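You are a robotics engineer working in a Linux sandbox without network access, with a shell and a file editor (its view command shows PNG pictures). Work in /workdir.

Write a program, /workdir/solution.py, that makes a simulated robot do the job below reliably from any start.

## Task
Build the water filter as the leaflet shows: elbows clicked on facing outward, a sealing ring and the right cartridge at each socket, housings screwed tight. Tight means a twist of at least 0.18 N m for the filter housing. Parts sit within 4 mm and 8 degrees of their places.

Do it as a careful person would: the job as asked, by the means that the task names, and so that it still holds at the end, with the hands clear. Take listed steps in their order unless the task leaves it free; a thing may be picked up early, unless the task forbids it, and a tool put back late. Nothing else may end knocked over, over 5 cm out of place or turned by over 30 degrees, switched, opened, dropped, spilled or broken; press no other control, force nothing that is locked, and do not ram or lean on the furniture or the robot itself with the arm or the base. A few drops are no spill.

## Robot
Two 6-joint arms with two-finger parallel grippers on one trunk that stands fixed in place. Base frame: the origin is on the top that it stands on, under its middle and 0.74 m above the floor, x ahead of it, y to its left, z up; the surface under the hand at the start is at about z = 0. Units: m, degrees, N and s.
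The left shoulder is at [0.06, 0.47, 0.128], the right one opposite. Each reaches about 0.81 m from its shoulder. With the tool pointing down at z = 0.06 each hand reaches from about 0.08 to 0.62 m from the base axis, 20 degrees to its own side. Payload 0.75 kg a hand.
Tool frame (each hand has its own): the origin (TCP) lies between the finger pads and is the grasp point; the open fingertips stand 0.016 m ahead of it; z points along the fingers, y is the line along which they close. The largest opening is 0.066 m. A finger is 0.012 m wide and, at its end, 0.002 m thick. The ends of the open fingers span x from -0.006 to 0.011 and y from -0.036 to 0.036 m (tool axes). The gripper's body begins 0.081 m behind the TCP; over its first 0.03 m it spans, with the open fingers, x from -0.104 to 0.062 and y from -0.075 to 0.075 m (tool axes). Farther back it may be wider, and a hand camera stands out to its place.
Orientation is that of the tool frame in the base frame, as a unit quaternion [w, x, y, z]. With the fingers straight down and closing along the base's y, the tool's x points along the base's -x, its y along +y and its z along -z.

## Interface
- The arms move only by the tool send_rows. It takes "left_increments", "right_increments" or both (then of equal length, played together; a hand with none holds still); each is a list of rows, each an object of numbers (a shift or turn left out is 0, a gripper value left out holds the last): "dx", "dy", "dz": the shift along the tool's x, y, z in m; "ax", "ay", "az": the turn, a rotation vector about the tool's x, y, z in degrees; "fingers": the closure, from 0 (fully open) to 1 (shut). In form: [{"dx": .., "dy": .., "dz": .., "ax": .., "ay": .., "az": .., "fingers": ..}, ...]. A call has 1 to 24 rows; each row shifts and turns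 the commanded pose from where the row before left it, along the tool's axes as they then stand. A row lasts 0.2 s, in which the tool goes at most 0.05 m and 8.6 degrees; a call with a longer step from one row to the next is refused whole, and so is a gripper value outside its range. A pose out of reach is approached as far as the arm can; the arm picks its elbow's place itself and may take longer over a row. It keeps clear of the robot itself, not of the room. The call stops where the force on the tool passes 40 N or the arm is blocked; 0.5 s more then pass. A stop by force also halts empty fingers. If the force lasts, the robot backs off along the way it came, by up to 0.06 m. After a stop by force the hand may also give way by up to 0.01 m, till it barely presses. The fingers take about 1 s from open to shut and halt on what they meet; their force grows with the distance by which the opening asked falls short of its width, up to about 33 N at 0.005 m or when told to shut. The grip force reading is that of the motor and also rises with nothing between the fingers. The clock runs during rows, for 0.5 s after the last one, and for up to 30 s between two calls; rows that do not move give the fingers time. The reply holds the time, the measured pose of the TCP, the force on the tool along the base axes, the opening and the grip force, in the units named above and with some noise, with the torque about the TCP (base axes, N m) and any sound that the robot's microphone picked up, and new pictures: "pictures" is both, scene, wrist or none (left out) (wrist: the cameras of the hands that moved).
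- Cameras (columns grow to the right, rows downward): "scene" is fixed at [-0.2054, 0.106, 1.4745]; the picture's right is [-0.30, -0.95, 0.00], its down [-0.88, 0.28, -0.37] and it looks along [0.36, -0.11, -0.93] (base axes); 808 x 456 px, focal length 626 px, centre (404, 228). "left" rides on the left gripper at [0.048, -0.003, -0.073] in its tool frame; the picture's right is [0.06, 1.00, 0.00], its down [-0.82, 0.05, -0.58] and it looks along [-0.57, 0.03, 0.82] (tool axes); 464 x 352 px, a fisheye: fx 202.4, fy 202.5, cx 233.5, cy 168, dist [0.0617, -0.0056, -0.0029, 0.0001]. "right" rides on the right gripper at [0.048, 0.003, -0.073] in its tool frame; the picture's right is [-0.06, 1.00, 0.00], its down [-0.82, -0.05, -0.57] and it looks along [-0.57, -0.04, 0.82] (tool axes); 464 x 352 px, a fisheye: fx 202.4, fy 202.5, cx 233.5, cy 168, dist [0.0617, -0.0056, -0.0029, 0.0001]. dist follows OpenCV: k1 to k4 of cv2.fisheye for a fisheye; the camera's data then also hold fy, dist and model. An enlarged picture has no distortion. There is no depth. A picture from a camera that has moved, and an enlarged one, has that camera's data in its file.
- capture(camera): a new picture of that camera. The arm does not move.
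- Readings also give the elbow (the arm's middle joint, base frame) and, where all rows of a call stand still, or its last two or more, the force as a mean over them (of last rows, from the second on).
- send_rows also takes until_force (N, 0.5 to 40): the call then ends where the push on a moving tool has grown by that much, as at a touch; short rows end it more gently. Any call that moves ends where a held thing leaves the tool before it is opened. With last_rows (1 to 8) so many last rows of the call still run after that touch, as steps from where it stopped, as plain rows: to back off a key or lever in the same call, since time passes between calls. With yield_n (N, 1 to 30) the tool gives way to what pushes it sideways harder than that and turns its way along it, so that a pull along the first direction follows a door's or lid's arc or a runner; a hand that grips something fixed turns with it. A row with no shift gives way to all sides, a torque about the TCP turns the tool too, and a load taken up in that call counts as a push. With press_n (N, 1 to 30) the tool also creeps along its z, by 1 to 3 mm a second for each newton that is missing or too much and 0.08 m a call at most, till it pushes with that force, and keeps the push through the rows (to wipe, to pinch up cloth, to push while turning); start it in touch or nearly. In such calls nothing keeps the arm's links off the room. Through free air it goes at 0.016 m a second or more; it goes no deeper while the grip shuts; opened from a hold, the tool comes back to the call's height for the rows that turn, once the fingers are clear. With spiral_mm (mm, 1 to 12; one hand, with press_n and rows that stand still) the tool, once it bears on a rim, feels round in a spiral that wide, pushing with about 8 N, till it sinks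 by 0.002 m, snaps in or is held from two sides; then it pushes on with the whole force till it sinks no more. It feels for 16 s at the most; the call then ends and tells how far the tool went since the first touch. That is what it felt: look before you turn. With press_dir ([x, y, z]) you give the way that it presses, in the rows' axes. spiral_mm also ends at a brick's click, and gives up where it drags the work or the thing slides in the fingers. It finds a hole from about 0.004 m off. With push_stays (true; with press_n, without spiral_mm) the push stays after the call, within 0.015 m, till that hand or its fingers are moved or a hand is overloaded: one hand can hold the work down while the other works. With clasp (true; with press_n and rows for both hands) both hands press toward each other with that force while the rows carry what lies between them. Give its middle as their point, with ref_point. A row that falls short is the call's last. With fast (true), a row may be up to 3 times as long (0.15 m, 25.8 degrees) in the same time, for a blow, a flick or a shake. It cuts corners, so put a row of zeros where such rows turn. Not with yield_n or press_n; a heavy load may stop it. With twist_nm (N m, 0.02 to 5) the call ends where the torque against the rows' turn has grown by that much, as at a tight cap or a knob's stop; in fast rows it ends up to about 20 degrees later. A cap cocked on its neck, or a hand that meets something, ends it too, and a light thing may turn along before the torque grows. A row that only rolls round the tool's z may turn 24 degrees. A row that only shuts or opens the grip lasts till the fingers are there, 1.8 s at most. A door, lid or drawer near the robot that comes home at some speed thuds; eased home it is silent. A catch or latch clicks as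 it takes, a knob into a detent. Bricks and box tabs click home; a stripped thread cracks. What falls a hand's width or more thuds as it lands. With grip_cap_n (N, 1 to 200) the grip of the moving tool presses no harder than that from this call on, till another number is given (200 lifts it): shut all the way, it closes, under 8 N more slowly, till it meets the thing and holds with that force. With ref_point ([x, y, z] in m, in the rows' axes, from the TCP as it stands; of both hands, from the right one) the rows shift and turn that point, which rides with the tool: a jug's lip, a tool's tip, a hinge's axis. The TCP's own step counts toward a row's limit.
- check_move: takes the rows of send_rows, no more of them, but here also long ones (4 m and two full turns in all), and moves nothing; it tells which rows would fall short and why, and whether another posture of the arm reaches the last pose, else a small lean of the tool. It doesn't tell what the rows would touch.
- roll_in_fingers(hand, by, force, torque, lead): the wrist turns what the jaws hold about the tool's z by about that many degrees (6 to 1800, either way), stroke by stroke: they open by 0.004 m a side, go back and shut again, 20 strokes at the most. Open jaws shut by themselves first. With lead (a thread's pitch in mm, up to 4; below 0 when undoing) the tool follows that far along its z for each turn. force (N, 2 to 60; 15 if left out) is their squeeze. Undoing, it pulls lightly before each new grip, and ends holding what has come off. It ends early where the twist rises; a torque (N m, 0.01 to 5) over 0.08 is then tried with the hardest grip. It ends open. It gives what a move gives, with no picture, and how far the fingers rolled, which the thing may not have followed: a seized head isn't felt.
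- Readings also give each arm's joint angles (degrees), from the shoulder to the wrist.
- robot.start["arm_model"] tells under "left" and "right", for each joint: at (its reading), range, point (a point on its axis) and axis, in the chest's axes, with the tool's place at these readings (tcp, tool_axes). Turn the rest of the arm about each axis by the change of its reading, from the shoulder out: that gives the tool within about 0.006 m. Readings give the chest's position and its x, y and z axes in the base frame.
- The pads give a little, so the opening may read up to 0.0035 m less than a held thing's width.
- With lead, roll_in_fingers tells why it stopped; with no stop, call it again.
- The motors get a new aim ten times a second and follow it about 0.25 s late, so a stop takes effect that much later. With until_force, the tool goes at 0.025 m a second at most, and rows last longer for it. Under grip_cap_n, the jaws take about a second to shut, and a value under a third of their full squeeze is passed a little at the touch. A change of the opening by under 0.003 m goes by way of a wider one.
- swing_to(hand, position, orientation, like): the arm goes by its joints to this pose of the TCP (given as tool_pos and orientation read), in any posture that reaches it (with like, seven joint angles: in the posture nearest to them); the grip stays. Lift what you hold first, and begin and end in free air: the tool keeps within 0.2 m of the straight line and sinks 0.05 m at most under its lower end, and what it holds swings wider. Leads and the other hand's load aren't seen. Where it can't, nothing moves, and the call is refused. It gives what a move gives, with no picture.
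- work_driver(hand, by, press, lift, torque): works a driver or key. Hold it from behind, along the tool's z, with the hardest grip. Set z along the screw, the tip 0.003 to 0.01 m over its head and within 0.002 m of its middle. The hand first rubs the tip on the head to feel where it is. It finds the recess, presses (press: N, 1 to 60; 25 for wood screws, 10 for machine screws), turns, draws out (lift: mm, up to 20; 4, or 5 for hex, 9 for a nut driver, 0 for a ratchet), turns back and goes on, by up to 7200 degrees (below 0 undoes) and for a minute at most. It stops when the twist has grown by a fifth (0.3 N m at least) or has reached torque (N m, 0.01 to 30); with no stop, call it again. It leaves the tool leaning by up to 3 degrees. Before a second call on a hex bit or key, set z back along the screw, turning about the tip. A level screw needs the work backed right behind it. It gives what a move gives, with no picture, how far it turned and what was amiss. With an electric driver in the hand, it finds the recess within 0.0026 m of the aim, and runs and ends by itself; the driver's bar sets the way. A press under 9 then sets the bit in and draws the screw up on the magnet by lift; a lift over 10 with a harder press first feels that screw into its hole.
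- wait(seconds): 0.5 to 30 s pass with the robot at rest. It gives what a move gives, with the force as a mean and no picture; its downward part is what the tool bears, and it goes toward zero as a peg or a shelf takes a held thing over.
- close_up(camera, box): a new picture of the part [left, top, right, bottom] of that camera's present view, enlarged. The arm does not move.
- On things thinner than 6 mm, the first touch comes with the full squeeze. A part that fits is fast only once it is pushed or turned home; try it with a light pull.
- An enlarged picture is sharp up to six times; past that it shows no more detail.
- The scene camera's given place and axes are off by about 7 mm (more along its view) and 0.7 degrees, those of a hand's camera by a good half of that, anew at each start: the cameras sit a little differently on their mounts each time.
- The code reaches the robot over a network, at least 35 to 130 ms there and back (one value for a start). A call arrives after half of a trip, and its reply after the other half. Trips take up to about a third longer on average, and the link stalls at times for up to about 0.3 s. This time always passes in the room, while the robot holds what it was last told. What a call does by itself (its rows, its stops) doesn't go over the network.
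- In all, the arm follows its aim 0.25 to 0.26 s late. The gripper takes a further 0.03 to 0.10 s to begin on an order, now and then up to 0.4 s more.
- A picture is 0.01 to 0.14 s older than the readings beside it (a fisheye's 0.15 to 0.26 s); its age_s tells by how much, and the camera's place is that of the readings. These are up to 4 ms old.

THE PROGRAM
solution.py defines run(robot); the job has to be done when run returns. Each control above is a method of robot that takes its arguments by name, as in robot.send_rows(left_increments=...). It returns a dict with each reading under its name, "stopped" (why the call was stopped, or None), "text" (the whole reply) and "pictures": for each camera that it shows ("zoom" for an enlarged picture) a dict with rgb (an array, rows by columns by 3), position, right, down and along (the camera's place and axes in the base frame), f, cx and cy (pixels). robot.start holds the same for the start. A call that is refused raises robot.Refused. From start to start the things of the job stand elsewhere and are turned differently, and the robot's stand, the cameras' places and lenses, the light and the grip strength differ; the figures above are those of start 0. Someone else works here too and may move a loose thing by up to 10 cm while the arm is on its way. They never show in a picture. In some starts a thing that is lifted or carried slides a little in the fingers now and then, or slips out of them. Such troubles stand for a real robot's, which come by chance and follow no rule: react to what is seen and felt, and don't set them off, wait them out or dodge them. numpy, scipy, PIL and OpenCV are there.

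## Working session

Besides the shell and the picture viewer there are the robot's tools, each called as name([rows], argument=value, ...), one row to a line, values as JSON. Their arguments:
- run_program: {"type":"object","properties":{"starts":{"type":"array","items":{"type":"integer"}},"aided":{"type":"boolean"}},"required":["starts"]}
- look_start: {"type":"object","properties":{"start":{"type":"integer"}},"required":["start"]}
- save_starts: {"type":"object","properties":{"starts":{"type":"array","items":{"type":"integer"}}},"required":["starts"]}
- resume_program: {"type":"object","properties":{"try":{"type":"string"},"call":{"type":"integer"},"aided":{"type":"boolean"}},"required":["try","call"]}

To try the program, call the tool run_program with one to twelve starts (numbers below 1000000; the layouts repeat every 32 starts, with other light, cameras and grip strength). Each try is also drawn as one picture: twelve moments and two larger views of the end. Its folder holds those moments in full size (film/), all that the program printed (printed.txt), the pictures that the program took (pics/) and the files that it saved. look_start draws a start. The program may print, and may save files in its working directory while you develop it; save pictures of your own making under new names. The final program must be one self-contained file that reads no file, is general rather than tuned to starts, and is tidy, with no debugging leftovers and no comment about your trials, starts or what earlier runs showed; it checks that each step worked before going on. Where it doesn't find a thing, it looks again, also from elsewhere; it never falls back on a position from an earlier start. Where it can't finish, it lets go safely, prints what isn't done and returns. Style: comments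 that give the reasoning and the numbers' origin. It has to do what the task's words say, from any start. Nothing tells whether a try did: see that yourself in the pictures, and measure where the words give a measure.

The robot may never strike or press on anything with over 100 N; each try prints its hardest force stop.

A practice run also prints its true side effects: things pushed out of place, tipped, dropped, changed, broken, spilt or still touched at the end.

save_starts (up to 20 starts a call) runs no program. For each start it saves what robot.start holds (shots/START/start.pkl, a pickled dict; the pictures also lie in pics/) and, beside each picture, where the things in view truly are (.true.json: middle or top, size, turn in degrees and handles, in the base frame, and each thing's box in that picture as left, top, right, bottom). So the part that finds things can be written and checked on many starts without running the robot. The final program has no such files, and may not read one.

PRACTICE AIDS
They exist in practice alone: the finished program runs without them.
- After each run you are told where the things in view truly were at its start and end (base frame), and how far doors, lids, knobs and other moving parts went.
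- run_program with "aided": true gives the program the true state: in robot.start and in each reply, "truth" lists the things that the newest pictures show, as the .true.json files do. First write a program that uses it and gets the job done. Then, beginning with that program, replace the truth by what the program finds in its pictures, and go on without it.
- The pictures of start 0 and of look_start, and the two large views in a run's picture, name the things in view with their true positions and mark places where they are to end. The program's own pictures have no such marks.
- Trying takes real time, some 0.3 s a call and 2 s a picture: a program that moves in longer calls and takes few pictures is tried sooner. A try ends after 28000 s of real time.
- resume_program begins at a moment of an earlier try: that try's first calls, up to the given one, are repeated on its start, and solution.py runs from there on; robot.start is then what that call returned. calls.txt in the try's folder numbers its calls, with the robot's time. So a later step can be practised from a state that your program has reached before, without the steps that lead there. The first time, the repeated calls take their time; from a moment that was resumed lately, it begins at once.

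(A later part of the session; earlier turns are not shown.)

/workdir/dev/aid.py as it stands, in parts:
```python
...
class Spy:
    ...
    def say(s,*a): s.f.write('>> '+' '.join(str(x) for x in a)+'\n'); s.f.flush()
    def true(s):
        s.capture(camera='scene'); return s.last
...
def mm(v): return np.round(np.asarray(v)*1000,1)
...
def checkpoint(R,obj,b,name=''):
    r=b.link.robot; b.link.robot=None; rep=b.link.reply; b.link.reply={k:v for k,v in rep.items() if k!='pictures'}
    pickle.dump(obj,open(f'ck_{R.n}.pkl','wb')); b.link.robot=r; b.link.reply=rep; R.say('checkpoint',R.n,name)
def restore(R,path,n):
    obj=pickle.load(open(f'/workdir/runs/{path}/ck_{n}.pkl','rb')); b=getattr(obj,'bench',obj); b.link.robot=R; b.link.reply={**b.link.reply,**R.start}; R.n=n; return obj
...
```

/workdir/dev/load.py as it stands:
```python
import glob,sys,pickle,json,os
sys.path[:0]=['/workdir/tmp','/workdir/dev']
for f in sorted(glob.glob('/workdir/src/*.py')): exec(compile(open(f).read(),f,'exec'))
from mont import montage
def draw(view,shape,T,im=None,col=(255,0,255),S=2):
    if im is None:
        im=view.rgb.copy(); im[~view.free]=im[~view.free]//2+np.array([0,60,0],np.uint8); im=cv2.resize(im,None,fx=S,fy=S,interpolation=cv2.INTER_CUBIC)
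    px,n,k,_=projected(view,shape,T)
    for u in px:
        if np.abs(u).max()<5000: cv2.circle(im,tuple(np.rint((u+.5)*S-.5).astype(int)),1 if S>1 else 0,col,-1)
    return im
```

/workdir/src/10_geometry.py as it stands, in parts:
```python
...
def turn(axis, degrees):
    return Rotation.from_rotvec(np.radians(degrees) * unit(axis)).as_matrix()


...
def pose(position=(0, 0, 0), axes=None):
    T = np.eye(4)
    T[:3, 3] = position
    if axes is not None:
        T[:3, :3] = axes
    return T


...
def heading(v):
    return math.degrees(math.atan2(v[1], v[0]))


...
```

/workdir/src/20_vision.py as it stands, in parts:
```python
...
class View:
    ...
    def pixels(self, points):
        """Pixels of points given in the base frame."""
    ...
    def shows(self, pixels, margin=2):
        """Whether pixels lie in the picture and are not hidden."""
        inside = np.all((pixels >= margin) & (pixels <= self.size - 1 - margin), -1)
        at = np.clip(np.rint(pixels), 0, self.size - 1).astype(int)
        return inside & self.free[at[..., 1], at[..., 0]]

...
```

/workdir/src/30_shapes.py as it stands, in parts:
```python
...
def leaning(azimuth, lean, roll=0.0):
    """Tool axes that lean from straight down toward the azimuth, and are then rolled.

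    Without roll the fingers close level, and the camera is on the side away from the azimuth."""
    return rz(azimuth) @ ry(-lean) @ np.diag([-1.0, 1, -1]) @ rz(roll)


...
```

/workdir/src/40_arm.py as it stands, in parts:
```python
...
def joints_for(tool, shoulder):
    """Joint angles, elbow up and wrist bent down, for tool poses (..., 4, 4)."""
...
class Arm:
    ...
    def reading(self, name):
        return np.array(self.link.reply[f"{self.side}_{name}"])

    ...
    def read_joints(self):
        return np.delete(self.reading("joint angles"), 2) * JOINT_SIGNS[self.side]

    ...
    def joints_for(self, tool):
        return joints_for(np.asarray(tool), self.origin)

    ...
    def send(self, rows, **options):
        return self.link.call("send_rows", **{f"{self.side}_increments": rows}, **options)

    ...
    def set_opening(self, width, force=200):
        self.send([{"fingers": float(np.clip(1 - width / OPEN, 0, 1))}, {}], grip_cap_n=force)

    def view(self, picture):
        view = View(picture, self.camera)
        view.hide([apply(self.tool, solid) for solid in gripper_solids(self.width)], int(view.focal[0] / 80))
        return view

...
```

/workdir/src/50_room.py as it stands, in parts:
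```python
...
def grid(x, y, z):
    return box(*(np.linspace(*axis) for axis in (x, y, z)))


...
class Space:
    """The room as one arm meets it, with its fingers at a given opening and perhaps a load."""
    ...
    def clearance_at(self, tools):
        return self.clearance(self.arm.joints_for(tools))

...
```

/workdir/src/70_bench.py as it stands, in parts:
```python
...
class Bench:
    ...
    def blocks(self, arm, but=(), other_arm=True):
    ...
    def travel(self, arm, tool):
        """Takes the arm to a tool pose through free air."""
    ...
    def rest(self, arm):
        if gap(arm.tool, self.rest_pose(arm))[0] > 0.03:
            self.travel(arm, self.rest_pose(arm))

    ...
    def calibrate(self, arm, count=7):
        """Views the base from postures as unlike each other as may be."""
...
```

resume_program(try="016_start21", call=173, aided=true)

```text
start 21: the program ran to its end; ended at 377 s after 20 calls; force stops 0; side effects: none; picture: runs/017_start21/film.png
truly, at the start (base frame, m): filter base middle [0.286, 0.008, 0.027], turned 6.0 degrees; sealing ring middle [0.248, 0.348, 0.023], turned 88.0 degrees; sediment cartridge middle [0.354, 0.262, 0.065], turned 88.0 degrees; sealing ring middle [0.244, 0.266, 0.023], turned 88.0 degrees; carbon cartridge middle [0.425, 0.179, 0.065], turned 113.0 degrees; sealing ring middle [0.241, 0.184, 0.023], turned 88.0 degrees; membrane cartridge middle [0.358, 0.384, 0.065], turned 161.0 degrees; filter housing middle [0.476, -0.299, 0.075], turned -88.0 degrees; filter housing middle [0.354, -0.379, 0.075], turned 94.0 degrees; filter housing middle [0.445, -0.504, 0.063], turned -98.0 degrees; blue elbow middle [0.313, -0.313, 0.028], turned -41.0 degrees; green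 elbow middle [0.271, -0.398, 0.028], turned 133.0 degrees; ribbed board middle [0.314, 0.264, 0.014], turned -92.0 degrees; leaflet middle [0.622, -0.043, 0.133], turned -89.0 degrees; peg board middle [0.366, -0.348, 0.012], turned -87.0 degrees
truly, at the end (base frame, m): filter base middle [0.286, 0.009, 0.027], turned 7.0 degrees; sealing ring middle [0.248, 0.348, 0.023], turned 88.0 degrees; sediment cartridge middle [0.354, 0.262, 0.065], turned 88.0 degrees; sealing ring middle [0.283, 0.029, 0.033], turned 35.0 degrees; carbon cartridge middle [0.283, 0.03, 0.083], turned -44.0 degrees; sealing ring middle [0.241, 0.184, 0.023], turned 88.0 degrees; membrane cartridge middle [0.358, 0.384, 0.065], turned 161.0 degrees; filter housing middle [0.476, -0.299, 0.075], turned -88.0 degrees; filter housing middle [0.283, 0.029, 0.097], turned 16.0 degrees; filter housing middle [0.445, -0.504, 0.063], turned -98.0 degrees; blue elbow middle [0.176, -0.051, 0.046], turned 7.0 degrees; green elbow middle [0.271, -0.398, 0.028], turned 133.0 degrees; ribbed board middle [0.314, 0.264, 0.014], turned -92.0 degrees; peg board middle [0.366, -0.348, 0.012], turned -87.0 degrees; leaflet middle [0.622, -0.043, 0.133], turned -89.0 degrees
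```

```bash
cd /workdir/runs/017_start21; cut -c1-700 spy.txt | grep -v '^left_\|^right_\|^chest'
```

```text
>> left [ 1.7  1.6  1.5  1.4  1.4  1.3  0.8 -inf -inf  1.   1.3  1.4  1.4  1.5  1.6  1.7  1.7  1.8  1.9  2.   2.   1.9  1.8  1.7]
>> right [-inf -inf -inf -inf -inf -inf -inf -inf -inf -inf -inf -inf -inf -inf -inf -inf -inf -inf -inf -inf -inf -inf -inf -inf]
#174 t=256.9 send_rows {'left_increments': 2, 'grip_cap_n': 200} [0.2582, 0.4158, 0.294] F[0.2, -0.6, -1.5] M[-0.02, -0.13, 0.01] w=0.0662 
#175 t=260.5 send_rows {'left_increments': 15} [0.288, 0.0278, 0.1967] F[-2.8, 5.4, -3.0] M[-0.07, -0.04, -0.01] w=0.0662 
#176 t=260.5 capture {'camera': 'left'}  F M w= taken
>> False
#177 t=260.5 close_up {'camera': 'left', 'box': [158, 34, 307, 193]}  F M w= 
>> True sup 0.81 n 47 [-0.3  0.6  1.1]mm [-0.1 -0.2  0.7]deg
#178 t=263.1 send_rows {'left_increments': 8} [0.2871, 0.0298, 0.1556] F[2.5, -6.1, 0.8] M[0.1, 0.02, 0.02] w=0.0662 
>> [-0.  -0.7  0.7]mm [ 0.2 -0.1  0.1]deg [-62.83611697  29.46949947  61.13986882   0.13968008  89.5428035    5.76579348]
#179 t=263.1 close_up {'camera': 'left', 'box': [116, 20, 350, 265]}  F M w= 
>> True sup 0.90 n 47 [-0.5  0.7  0.7]mm [-0.2 -0.1  0.5]deg
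>> checkpoint 179 at cap
#180 t=263.1 capture {'camera': 'scene'}  F M w= taken
#181 t=263.1 capture {'camera': 'scene'}  F M w= taken
>> [([0.476, -0.299, 0.075], -88.0, 0, [0.012, 0.137]), ([0.284, 0.027, 0.106], 37.0, 0, [0.043, 0.168]), ([0.445, -0.504, 0.063], -98.0, 0, [0.0, 0.125])] [([0.286, 0.007, 0.027], 6.0, 0, [0.0, 0.054])]
#182 t=314.6 roll_in_fingers {'hand': 'left', 'by': 360, 'force': 15, 'torque': 0.25, 'lead': 3} [0.2899, 0.0297, 0.1317] F[0.9, 0.8, 1.7] M[0.08, 0.06, -0.01] w=0.0662 fingers rolled: 360.0 | strokes: 4
>> t: 314.6
fingers rolled: 360.0
strokes: 4
>> [  3.1  -1.1 -22.8]mm [   0.    -1.  -125.5]deg [-62.48972619  29.40183924  65.75251224   0.02574494  84.05788418 131.7262167 ]
#183 t=314.6 capture {'camera': 'scene'}  F M w= taken
#184 t=314.6 capture {'camera': 'scene'}  F M w= taken
>> [([0.476, -0.299, 0.075], -88.0, 0, [0.012, 0.137]), ([0.283, 0.029, 0.102], 31.0, 0, [0.039, 0.164]), ([0.445, -0.504, 0.063], -98.0, 0, [0.0, 0.125])] [([0.286, 0.009, 0.027], 7.0, 0, [0.0, 0.054])]
#185 t=314.6 capture {'camera': 'left'}  F M w= taken
#186 t=356.2 roll_in_fingers {'hand': 'left', 'by': 360, 'force': 15, 'torque': 0.25, 'lead': 3} [0.2863, 0.0338, 0.1376] F[-1.3, 4.1, -0.4] M[-0.12, -0.02, 0.0] w=0.0662 fingers rolled: 360.0 | strokes: 3
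>> t: 356.2
fingers rolled: 360.0
strokes: 3
>> [ -0.5   3.  -17. ]mm [   0.    -0.5 -124.9]deg [-62.64400893  28.40689353  66.27687674   0.0156404   84.94394142 131.01009235]
#187 t=356.2 capture {'camera': 'scene'}  F M w= taken
#188 t=356.2 capture {'camera': 'scene'}  F M w= taken
>> [([0.476, -0.299, 0.075], -88.0, 0, [0.012, 0.137]), ([0.283, 0.029, 0.098], 30.0, 0, [0.035, 0.16]), ([0.445, -0.504, 0.063], -98.0, 0, [0.0, 0.125])] [([0.286, 0.009, 0.027], 7.0, 0, [0.0, 0.054])]
#189 t=356.2 capture {'camera': 'left'}  F M w= taken
#190 t=376.8 roll_in_fingers {'hand': 'left', 'by': 360, 'force': 15, 'torque': 0.25, 'lead': 3} [0.2852, 0.0332, 0.1405] F[-0.5, -0.4, -0.1] M[-0.11, -0.01, -0.01] w=0.0662 fingers rolled: 8.0 | strokes: 2 | stopped: the twist at the wrist rose to the torque asked for
>> t: 376.8
fingers rolled: 8.0
strokes: 2
stopped: the twist at the wrist rose to the torque asked for
>> [ -2.    2.6 -14.3]mm [-0.1  0.3 39.8]deg [-62.67679015  28.51725853  65.58256016  -0.3371972   85.82424373 -33.69219114]
#191 t=376.8 capture {'camera': 'scene'}  F M w= taken
#192 t=376.8 capture {'camera': 'scene'}  F M w= taken
>> [([0.476, -0.299, 0.075], -88.0, 0, [0.012, 0.137]), ([0.283, 0.029, 0.097], 16.0, 0, [0.035, 0.16]), ([0.445, -0.504, 0.063], -98.0, 0, [0.0, 0.125])] [([0.286, 0.009, 0.027], 7.0, 0, [0.0, 0.054])]
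#193 t=376.8 capture {'camera': 'left'}  F M w= taken
```

View /workdir/runs/017_start21/film.png

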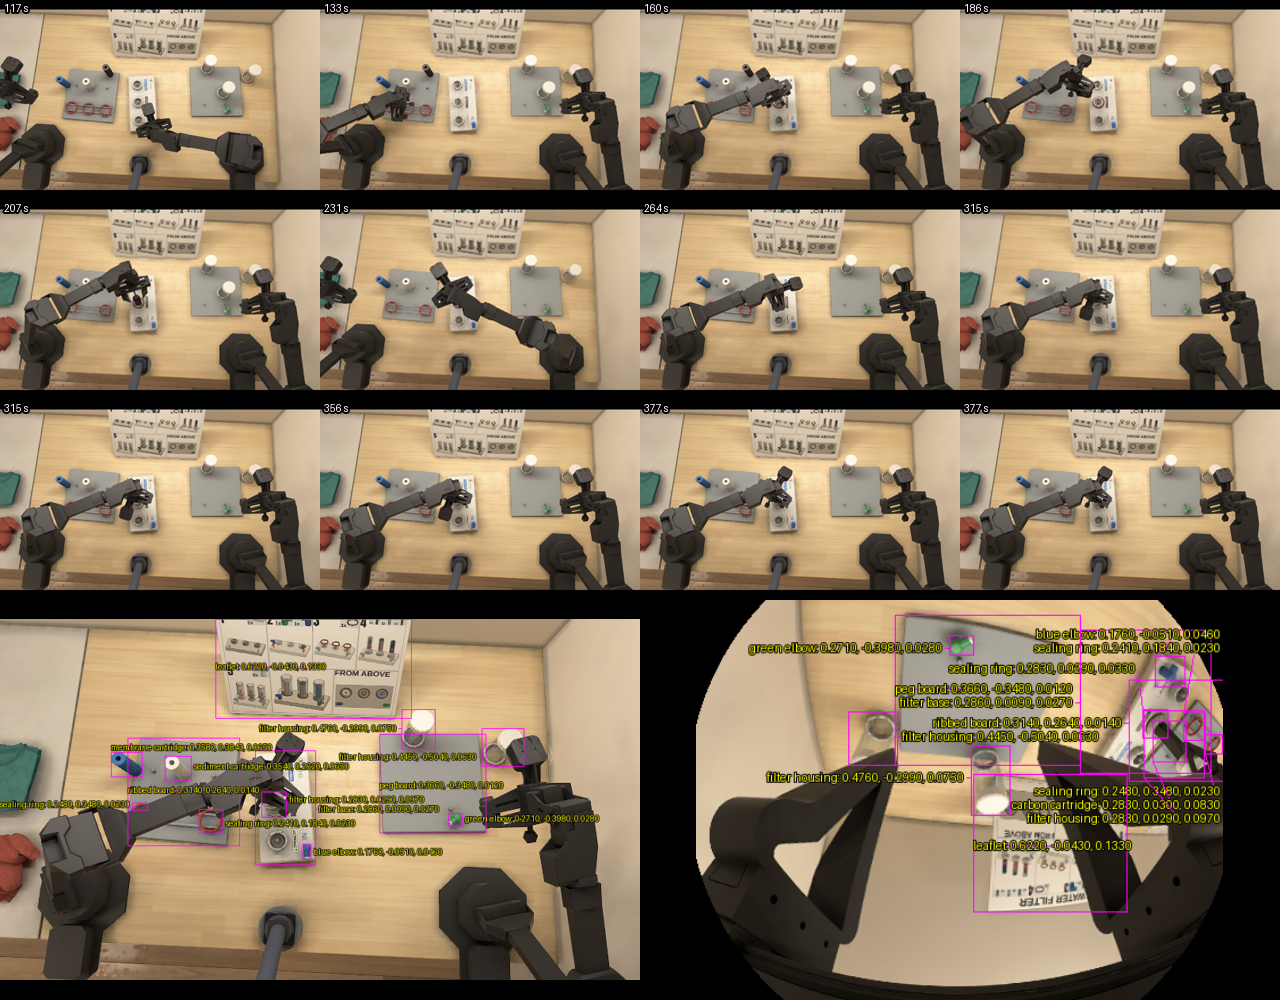

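```bash
cd /workdir; cat > solution.py <<'EOF'
import sys; sys.path.insert(0,'/workdir/dev')
from aid import *
@guard
def run(R):
    H=restore(R,'017_start21',179); b=H.bench
    a,part,goal=H.cur
    def st(tag):
        t=R.true(); h=[x for x in t if x['name']=='filter housing' and abs(x['centre'][1])<.15]; B=[x for x in t if x['name']=='filter base']
        R.say(tag,'M',a.reading('moment'),'F',a.reading('contact_force'),'q6',a.read_joints[5],'w',a.width,[(x['centre'],x['yaw']) for x in h+B])
    a.set_opening(0); st('shut')
    for k in range(22):
        a.send([{'az':2.0},{},{}]); st(k)
    a.send([{'az':-6.0},{},{}]); st('back')
    a.set_opening(OPEN); st('open')
EOF
```

```text
(no output)
```

resume_program(try="017_start21", call=13, aided=true)

```text
start 21: the program ran to its end; ended at 59 s after 50 calls; force stops 0; side effects: none; picture: runs/018_start21/film.png
truly, at the start (base frame, m): filter base middle [0.286, 0.008, 0.027], turned 6.0 degrees; sealing ring middle [0.248, 0.348, 0.023], turned 88.0 degrees; sediment cartridge middle [0.354, 0.262, 0.065], turned 88.0 degrees; sealing ring middle [0.244, 0.266, 0.023], turned 88.0 degrees; carbon cartridge middle [0.425, 0.179, 0.065], turned 113.0 degrees; sealing ring middle [0.241, 0.184, 0.023], turned 88.0 degrees; membrane cartridge middle [0.358, 0.384, 0.065], turned 161.0 degrees; filter housing middle [0.476, -0.299, 0.075], turned -88.0 degrees; filter housing middle [0.354, -0.379, 0.075], turned 94.0 degrees; filter housing middle [0.445, -0.504, 0.063], turned -98.0 degrees; blue elbow middle [0.313, -0.313, 0.028], turned -41.0 degrees; green elbow middle [0.271, -0.398, 0.028], turned 133.0 degrees; ribbed board middle [0.314, 0.264, 0.014], turned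 -92.0 degrees; leaflet middle [0.622, -0.043, 0.133], turned -89.0 degrees; peg board middle [0.366, -0.348, 0.012], turned -87.0 degrees
truly, at the end (base frame, m): filter base middle [0.286, 0.008, 0.027], turned 6.0 degrees; sealing ring middle [0.248, 0.348, 0.023], turned 88.0 degrees; sediment cartridge middle [0.354, 0.262, 0.065], turned 88.0 degrees; sealing ring middle [0.244, 0.266, 0.023], turned 88.0 degrees; carbon cartridge middle [0.425, 0.179, 0.065], turned 113.0 degrees; sealing ring middle [0.241, 0.184, 0.023], turned 88.0 degrees; membrane cartridge middle [0.358, 0.384, 0.065], turned 161.0 degrees; filter housing middle [0.476, -0.299, 0.075], turned -88.0 degrees; filter housing middle [0.354, -0.379, 0.075], turned 94.0 degrees; filter housing middle [0.445, -0.504, 0.063], turned -98.0 degrees; blue elbow middle [0.313, -0.313, 0.028], turned -41.0 degrees; green elbow middle [0.271, -0.398, 0.028], turned 133.0 degrees; ribbed board middle [0.314, 0.264, 0.014], turned -92.0 degrees; peg board middle [0.366, -0.348, 0.012], turned -87.0 degrees; leaflet middle [0.622, -0.043, 0.133], turned -89.0 degrees
```

```bash
cd /workdir; tail -22 runs/017_start21/calls.txt | head -30; ls runs | tail -1
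```

```text
172 255.4 s send_rows
173 255.6 s capture
174 256.9 s send_rows
175 260.5 s send_rows
176 260.6 s capture
177 260.9 s close_up
178 263.1 s send_rows
179 263.3 s close_up
180 263.5 s capture
181 263.6 s capture
182 314.6 s roll_in_fingers
183 314.8 s capture
184 314.9 s capture
185 315.1 s capture
186 356.2 s roll_in_fingers
187 356.3 s capture
188 356.4 s capture
189 356.6 s capture
190 376.8 s roll_in_fingers
191 377.0 s capture
192 377.1 s capture
193 377.2 s capture
018_start21
```

resume_program(try="017_start21", call=193, aided=true)

```text
start 21: the program ran to its end; ended at 414 s after 50 calls; force stops 0; side effects: none; picture: runs/019_start21/film.png
truly, at the start (base frame, m): filter base middle [0.286, 0.008, 0.027], turned 6.0 degrees; sealing ring middle [0.248, 0.348, 0.023], turned 88.0 degrees; sediment cartridge middle [0.354, 0.262, 0.065], turned 88.0 degrees; sealing ring middle [0.244, 0.266, 0.023], turned 88.0 degrees; carbon cartridge middle [0.425, 0.179, 0.065], turned 113.0 degrees; sealing ring middle [0.241, 0.184, 0.023], turned 88.0 degrees; membrane cartridge middle [0.358, 0.384, 0.065], turned 161.0 degrees; filter housing middle [0.476, -0.299, 0.075], turned -88.0 degrees; filter housing middle [0.354, -0.379, 0.075], turned 94.0 degrees; filter housing middle [0.445, -0.504, 0.063], turned -98.0 degrees; blue elbow middle [0.313, -0.313, 0.028], turned -41.0 degrees; green elbow middle [0.271, -0.398, 0.028], turned 133.0 degrees; ribbed board middle [0.314, 0.264, 0.014], turned -92.0 degrees; leaflet middle [0.622, -0.043, 0.133], turned -89.0 degrees; peg board middle [0.366, -0.348, 0.012], turned -87.0 degrees
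truly, at the end (base frame, m): filter base middle [0.29, 0.003, 0.027], turned 3.0 degrees; sealing ring middle [0.248, 0.348, 0.023], turned 88.0 degrees; sediment cartridge middle [0.354, 0.262, 0.065], turned 88.0 degrees; sealing ring middle [0.289, 0.022, 0.032], turned 29.0 degrees; carbon cartridge middle [0.289, 0.023, 0.083], turned -48.0 degrees; sealing ring middle [0.241, 0.184, 0.023], turned 88.0 degrees; membrane cartridge middle [0.358, 0.384, 0.065], turned 161.0 degrees; filter housing middle [0.476, -0.299, 0.075], turned -88.0 degrees; filter housing middle [0.289, 0.023, 0.097], turned 7.0 degrees; filter housing middle [0.445, -0.504, 0.063], turned -98.0 degrees; blue elbow middle [0.177, -0.049, 0.046], turned 3.0 degrees; green elbow middle [0.271, -0.398, 0.028], turned 133.0 degrees; ribbed board middle [0.314, 0.264, 0.014], turned -92.0 degrees; peg board middle [0.366, -0.348, 0.012], turned -87.0 degrees; leaflet middle [0.622, -0.043, 0.133], turned -89.0 degrees
```

```bash
cd /workdir; grep '^>>' runs/019_start21/spy.txt | cut -c1-220; grep -c heard runs/019_start21/spy.txt
```

```text
>> shut M [ 0.59 -0.04  0.05] F [ 0.3 -2.4  3.5] q6 -34.5 w 0.0528 [([0.283, 0.029, 0.097], 16.0), ([0.286, 0.009, 0.027], 7.0)]
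>> 0 M [ 0.51 -0.11  0.29] F [-0.5 -1.9  2.1] q6 -34.5 w 0.0528 [([0.283, 0.029, 0.097], 16.0), ([0.286, 0.009, 0.027], 7.0)]
>> 1 M [-0.27 -0.03  0.5 ] F [-2.2  2.4  0.5] q6 -34.3 w 0.0528 [([0.283, 0.029, 0.097], 15.0), ([0.286, 0.009, 0.027], 7.0)]
>> 2 M [-0.25 -0.05  0.73] F [-2.5  3.  -0.5] q6 -33.6 w 0.0528 [([0.283, 0.029, 0.097], 15.0), ([0.286, 0.009, 0.027], 7.0)]
>> 3 M [-0.07 -0.11  0.88] F [-2.8  1.3 -0.2] q6 -32.1 w 0.0528 [([0.283, 0.029, 0.097], 14.0), ([0.286, 0.009, 0.027], 7.0)]
>> 4 M [-0.1  -0.1   0.93] F [-2.7  1.6 -0.1] q6 -30.7 w 0.0528 [([0.283, 0.029, 0.097], 14.0), ([0.286, 0.009, 0.027], 7.0)]
>> 5 M [-0.15  0.02  0.99] F [-3.7  3.2 -0.2] q6 -29.2 w 0.0529 [([0.283, 0.029, 0.097], 14.0), ([0.286, 0.009, 0.027], 7.0)]
>> 6 M [ 0.25 -0.07  0.99] F [-1.  -2.6  2.8] q6 -27.1 w 0.0532 [([0.283, 0.029, 0.097], 13.0), ([0.286, 0.009, 0.027], 7.0)]
>> 7 M [-0.08 -0.02  1.01] F [-3.7  3.2  0.9] q6 -25.1 w 0.0536 [([0.283, 0.029, 0.097], 13.0), ([0.286, 0.009, 0.027], 7.0)]
>> 8 M [ 0.15 -0.12  1.08] F [-2.4  1.4  5.2] q6 -23.3 w 0.0536 [([0.283, 0.029, 0.097], 13.0), ([0.286, 0.009, 0.027], 7.0)]
>> 9 M [-0.1   0.1   0.93] F [-2.6  2.   1.6] q6 -21.1 w 0.0537 [([0.284, 0.029, 0.097], 12.0), ([0.286, 0.009, 0.027], 7.0)]
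>> 10 M [ 0.01 -0.13  0.59] F [-4.3  6.2  1.6] q6 -16.2 w 0.0534 [([0.284, 0.028, 0.098], 12.0), ([0.286, 0.008, 0.027], 6.0)]
>> 11 M [-0.15  0.21  0.69] F [-3.4  6.2  1.8] q6 -15.3 w 0.0531 [([0.284, 0.028, 0.097], 11.0), ([0.286, 0.008, 0.027], 6.0)]
>> 12 M [0.09 0.09 0.61] F [-2.5  5.   4.5] q6 -12.8 w 0.0525 [([0.285, 0.028, 0.098], 11.0), ([0.287, 0.008, 0.027], 6.0)]
>> 13 M [0.01 0.14 0.63] F [-2.   2.5  3. ] q6 -10.7 w 0.0522 [([0.286, 0.027, 0.097], 10.0), ([0.288, 0.007, 0.027], 5.0)]
>> 14 M [0.08 0.09 0.59] F [-3.4  6.5  0.8] q6 -8.4 w 0.0519 [([0.286, 0.026, 0.097], 10.0), ([0.288, 0.006, 0.027], 5.0)]
>> 15 M [0.17 0.02 0.54] F [-0.9  3.1  1.1] q6 -6.0 w 0.0516 [([0.287, 0.025, 0.097], 9.0), ([0.289, 0.005, 0.027], 4.0)]
>> 16 M [-0.11  0.13  0.73] F [-3.5  3.7  1.7] q6 -5.4 w 0.0516 [([0.287, 0.025, 0.097], 9.0), ([0.289, 0.005, 0.027], 4.0)]
>> 17 M [-0.07 -0.07  0.78] F [-3.8  7.8  0.7] q6 -3.7 w 0.0515 [([0.287, 0.025, 0.097], 9.0), ([0.289, 0.005, 0.027], 4.0)]
>> 18 M [-0.1  -0.04  0.85] F [-4.1  7.4 -0.3] q6 -2.0 w 0.0515 [([0.288, 0.024, 0.097], 9.0), ([0.289, 0.004, 0.027], 4.0)]
>> 19 M [-0.18  0.02  0.82] F [-4.2  6.5  0. ] q6 0.2 w 0.0516 [([0.288, 0.023, 0.097], 8.0), ([0.29, 0.003, 0.027], 3.0)]
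>> 20 M [ 0.03 -0.06  0.63] F [-2.8  5.8  0.5] q6 3.2 w 0.0513 [([0.289, 0.023, 0.097], 8.0), ([0.29, 0.003, 0.027], 3.0)]
>> 21 M [-0.03 -0.22  0.84] F [-4.8  8.1 -0.6] q6 4.1 w 0.0505 [([0.289, 0.023, 0.097], 7.0), ([0.29, 0.003, 0.027], 3.0)]
>> back M [ 0.03  0.34 -0.02] F [-2.3  5.4  3. ] q6 4.2 w 0.0505 [([0.289, 0.023, 0.097], 7.0), ([0.29, 0.003, 0.027], 3.0)]
>> open M [ 0.05 -0.01 -0.02] F [-0.4  0.   0.5] q6 4.1 w 0.0659 [([0.289, 0.023, 0.097], 7.0), ([0.29, 0.003, 0.027], 3.0)]
0
```

```bash
cd /workdir
cd dev; cat > look0.py <<'EOF'
from aid import *
class Fake:
    def __init__(s,k): s.start=pickle.load(open(f'/workdir/shots/{k}/start.pkl','rb'))
b=Bench(Fake(0)); a=b.arms[1]
for k in (0,5,9,22): 
    s=Fake(k).start; print(s['chest position'],s['arm_model']['right']['point'][1],s['arm_model']['left']['point'][1])
cands=[]
for x in np.arange(.14,.5,.06):
  for y in np.arange(-.54,0,.06):
    for z in (.28,.33,.38):
      for lean in (-15,0,15,30):
        for sw in (-40,0,40):
          for roll in (-90,-45,0,45,90):
            az=heading(np.array([x,y,0])-a.origin)+sw
            cands.append((x,y,z,az,lean,roll))
cands=np.array(cands); T=np.array([pose(c[:3],leaning(*c[3:])) for c in cands])
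b.arms[0].link.reply['left_joint angles']=[0,0,0,60,0,100,0]
sp=Space(a,b.blocks(a,other_arm=False),OPEN); q=a.joints_for(T)
ok=(np.minimum(q-LOWEST,HIGHEST-q).min(1)>8)&(np.abs(q[:,3])<60)&(np.abs(q[:,5])<110); T=T[ok]; cands=cands[ok]
ok=sp.clearance_at(T)>.035; T=T[ok]; cands=cands[ok]; print(len(T))
v=a.view(Fake(0).start['pictures']['right'])
P=grid((.12,.62,11),(-.62,-.02,13),(.02,.13,2)); P=P[np.hypot(P[:,0]-.06,P[:,1]+.47)>.16]
W=np.exp(-.5*((P[:,0]-.36)/.2)**2-.5*((P[:,1]+.36)/.25)**2)
info=[]
for t in T:
    v.pose=t@a.nominal_mount; d=P-v.eye; r=np.linalg.norm(d,axis=1); u=d/r[:,None]
    see=v.shows(v.pixels(P),12)&(u[:,2]<-.45)
    info.append((see/r**2)[:,None,None]*(np.eye(3)-u[:,:,None]*u[:,None,:]))
info=np.array(info,np.float32)
def val(I): return (np.log(np.linalg.det(I+.3*np.eye(3,dtype=np.float32)))*W).sum(-1)
ch=[]
for n in range(6): ch.append(int(val(info+info[ch].sum(0)).argmax()))
for it in range(2):
  for k in range(6): ch[k]=int(val(info+info[ch[:k]+ch[k+1:]].sum(0)).argmax())
for k in ch: print(np.round(cands[k],2),np.round(a.joints_for(T[k])))
n=(np.abs(info[ch]).sum((2,3))>0).sum(0)
for z in (.02,.13):
  for x in np.unique(P[:,0])[::-1]: print(''.join(str(n[m][0]) if (m:=(np.abs(P-[x,y,z]).sum(1)<1e-6)).any() else '.' for y in np.unique(P[:,1])[::-1]))
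  print()
EOF
time python3 look0.py
```

```text
[0.0, 0.0001, 0.1279] [0.06, -0.47, 0.0] [0.06, 0.47, 0.0]
[-0.0, -0.0001, 0.1281] [0.06, -0.47, 0.0] [0.06, 0.47, 0.0]
[-0.0001, 0.0001, 0.128] [0.06, -0.47, 0.0] [0.06, 0.47, 0.0]
[-0.0001, 0.0001, 0.1278] [0.06, -0.47, 0.0] [0.06, 0.47, 0.0]
3542
[  0.26  -0.48   0.28 -42.89 -15.   -45.  ] [-11. -22. 103.   8. 111. -11.]
[  0.38  -0.42   0.28  48.86 -15.   -45.  ] [ 14.   2.  79.  -9. 111. -82.]
[ 0.32 -0.12  0.28 53.39  0.   90.  ] [ 53.  18.  56.   0. 106.  90.]
[  0.38  -0.54   0.28  27.64 -15.   -45.  ] [ -7.   2.  78.  -9. 111. -82.]
[  0.2   -0.18   0.28 104.22 -15.    90.  ] [ 69.   1.  80.  -9. 111.  53.]
[ 0.38 -0.24  0.28 35.69  0.   90.  ] [ 36.   8.  70.   0. 102.  90.]
3334444544454
3334545644454
5454455654454
4555565455453
3455556555553
3445556555522
4456655544432
3555666654443
334455555.543
3334444.....3
3332333.....2

0111232333212
0224334343322
2324335453331
3345555455332
3345554554432
2345553444411
2234543444421
1334554433432
034445434.431
1223344.....1
1111211.....0

real	0m13.136s
user	0m6.422s
sys	0m0.713s
```

```bash
cd /workdir; cat > solution.py <<'EOF'
import sys; sys.path.insert(0,'/workdir/dev')
from aid import *
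LOOK=[(.26,-.48,.29,-43,-15,-45),(.38,-.54,.28,28,-15,-45),(.38,-.40,.28,49,-15,-45),(.38,-.24,.29,36,0,90),(.32,-.12,.29,53,0,90),(.2,-.18,.28,104,-15,90),(.30,-.30,.37,20,15,0),(.27,-.42,.37,0,20,0)]
@guard
def run(R):
    b=Bench(R)
    for a in b.arms: b.rest(a)
    out=[]
    for a in b.arms:
        n=b.calibrate(a); R.say(a.side,n,np.round(a.error[:12],2),mm(a.error[12:]),b.calibration.state[:3])
        s=-np.sign(a.shoulder[1])
        for x,y,z,az,lean,roll in LOOK[::-1]:
            try: b.travel(a,pose((x,s*y,z),leaning(s*az,lean,s*roll)))
            except Trouble as e: R.say('skip',x,y,e); continue
            p=R.capture(camera=a.side)['pictures'][a.side]
            out.append(dict(side=a.side,pic=p,camera=a.camera,tool=a.tool,width=a.width,joints=[x.joints for x in b.arms],truth=R.last))
        b.rest(a)
    pickle.dump(dict(views=out,base=b.base,truth=R.true(),scene=R.start['pictures']['scene']),open('survey.pkl','wb'))
    checkpoint(R,b,b,'surveyed')
EOF
```

```text
(no output)
```

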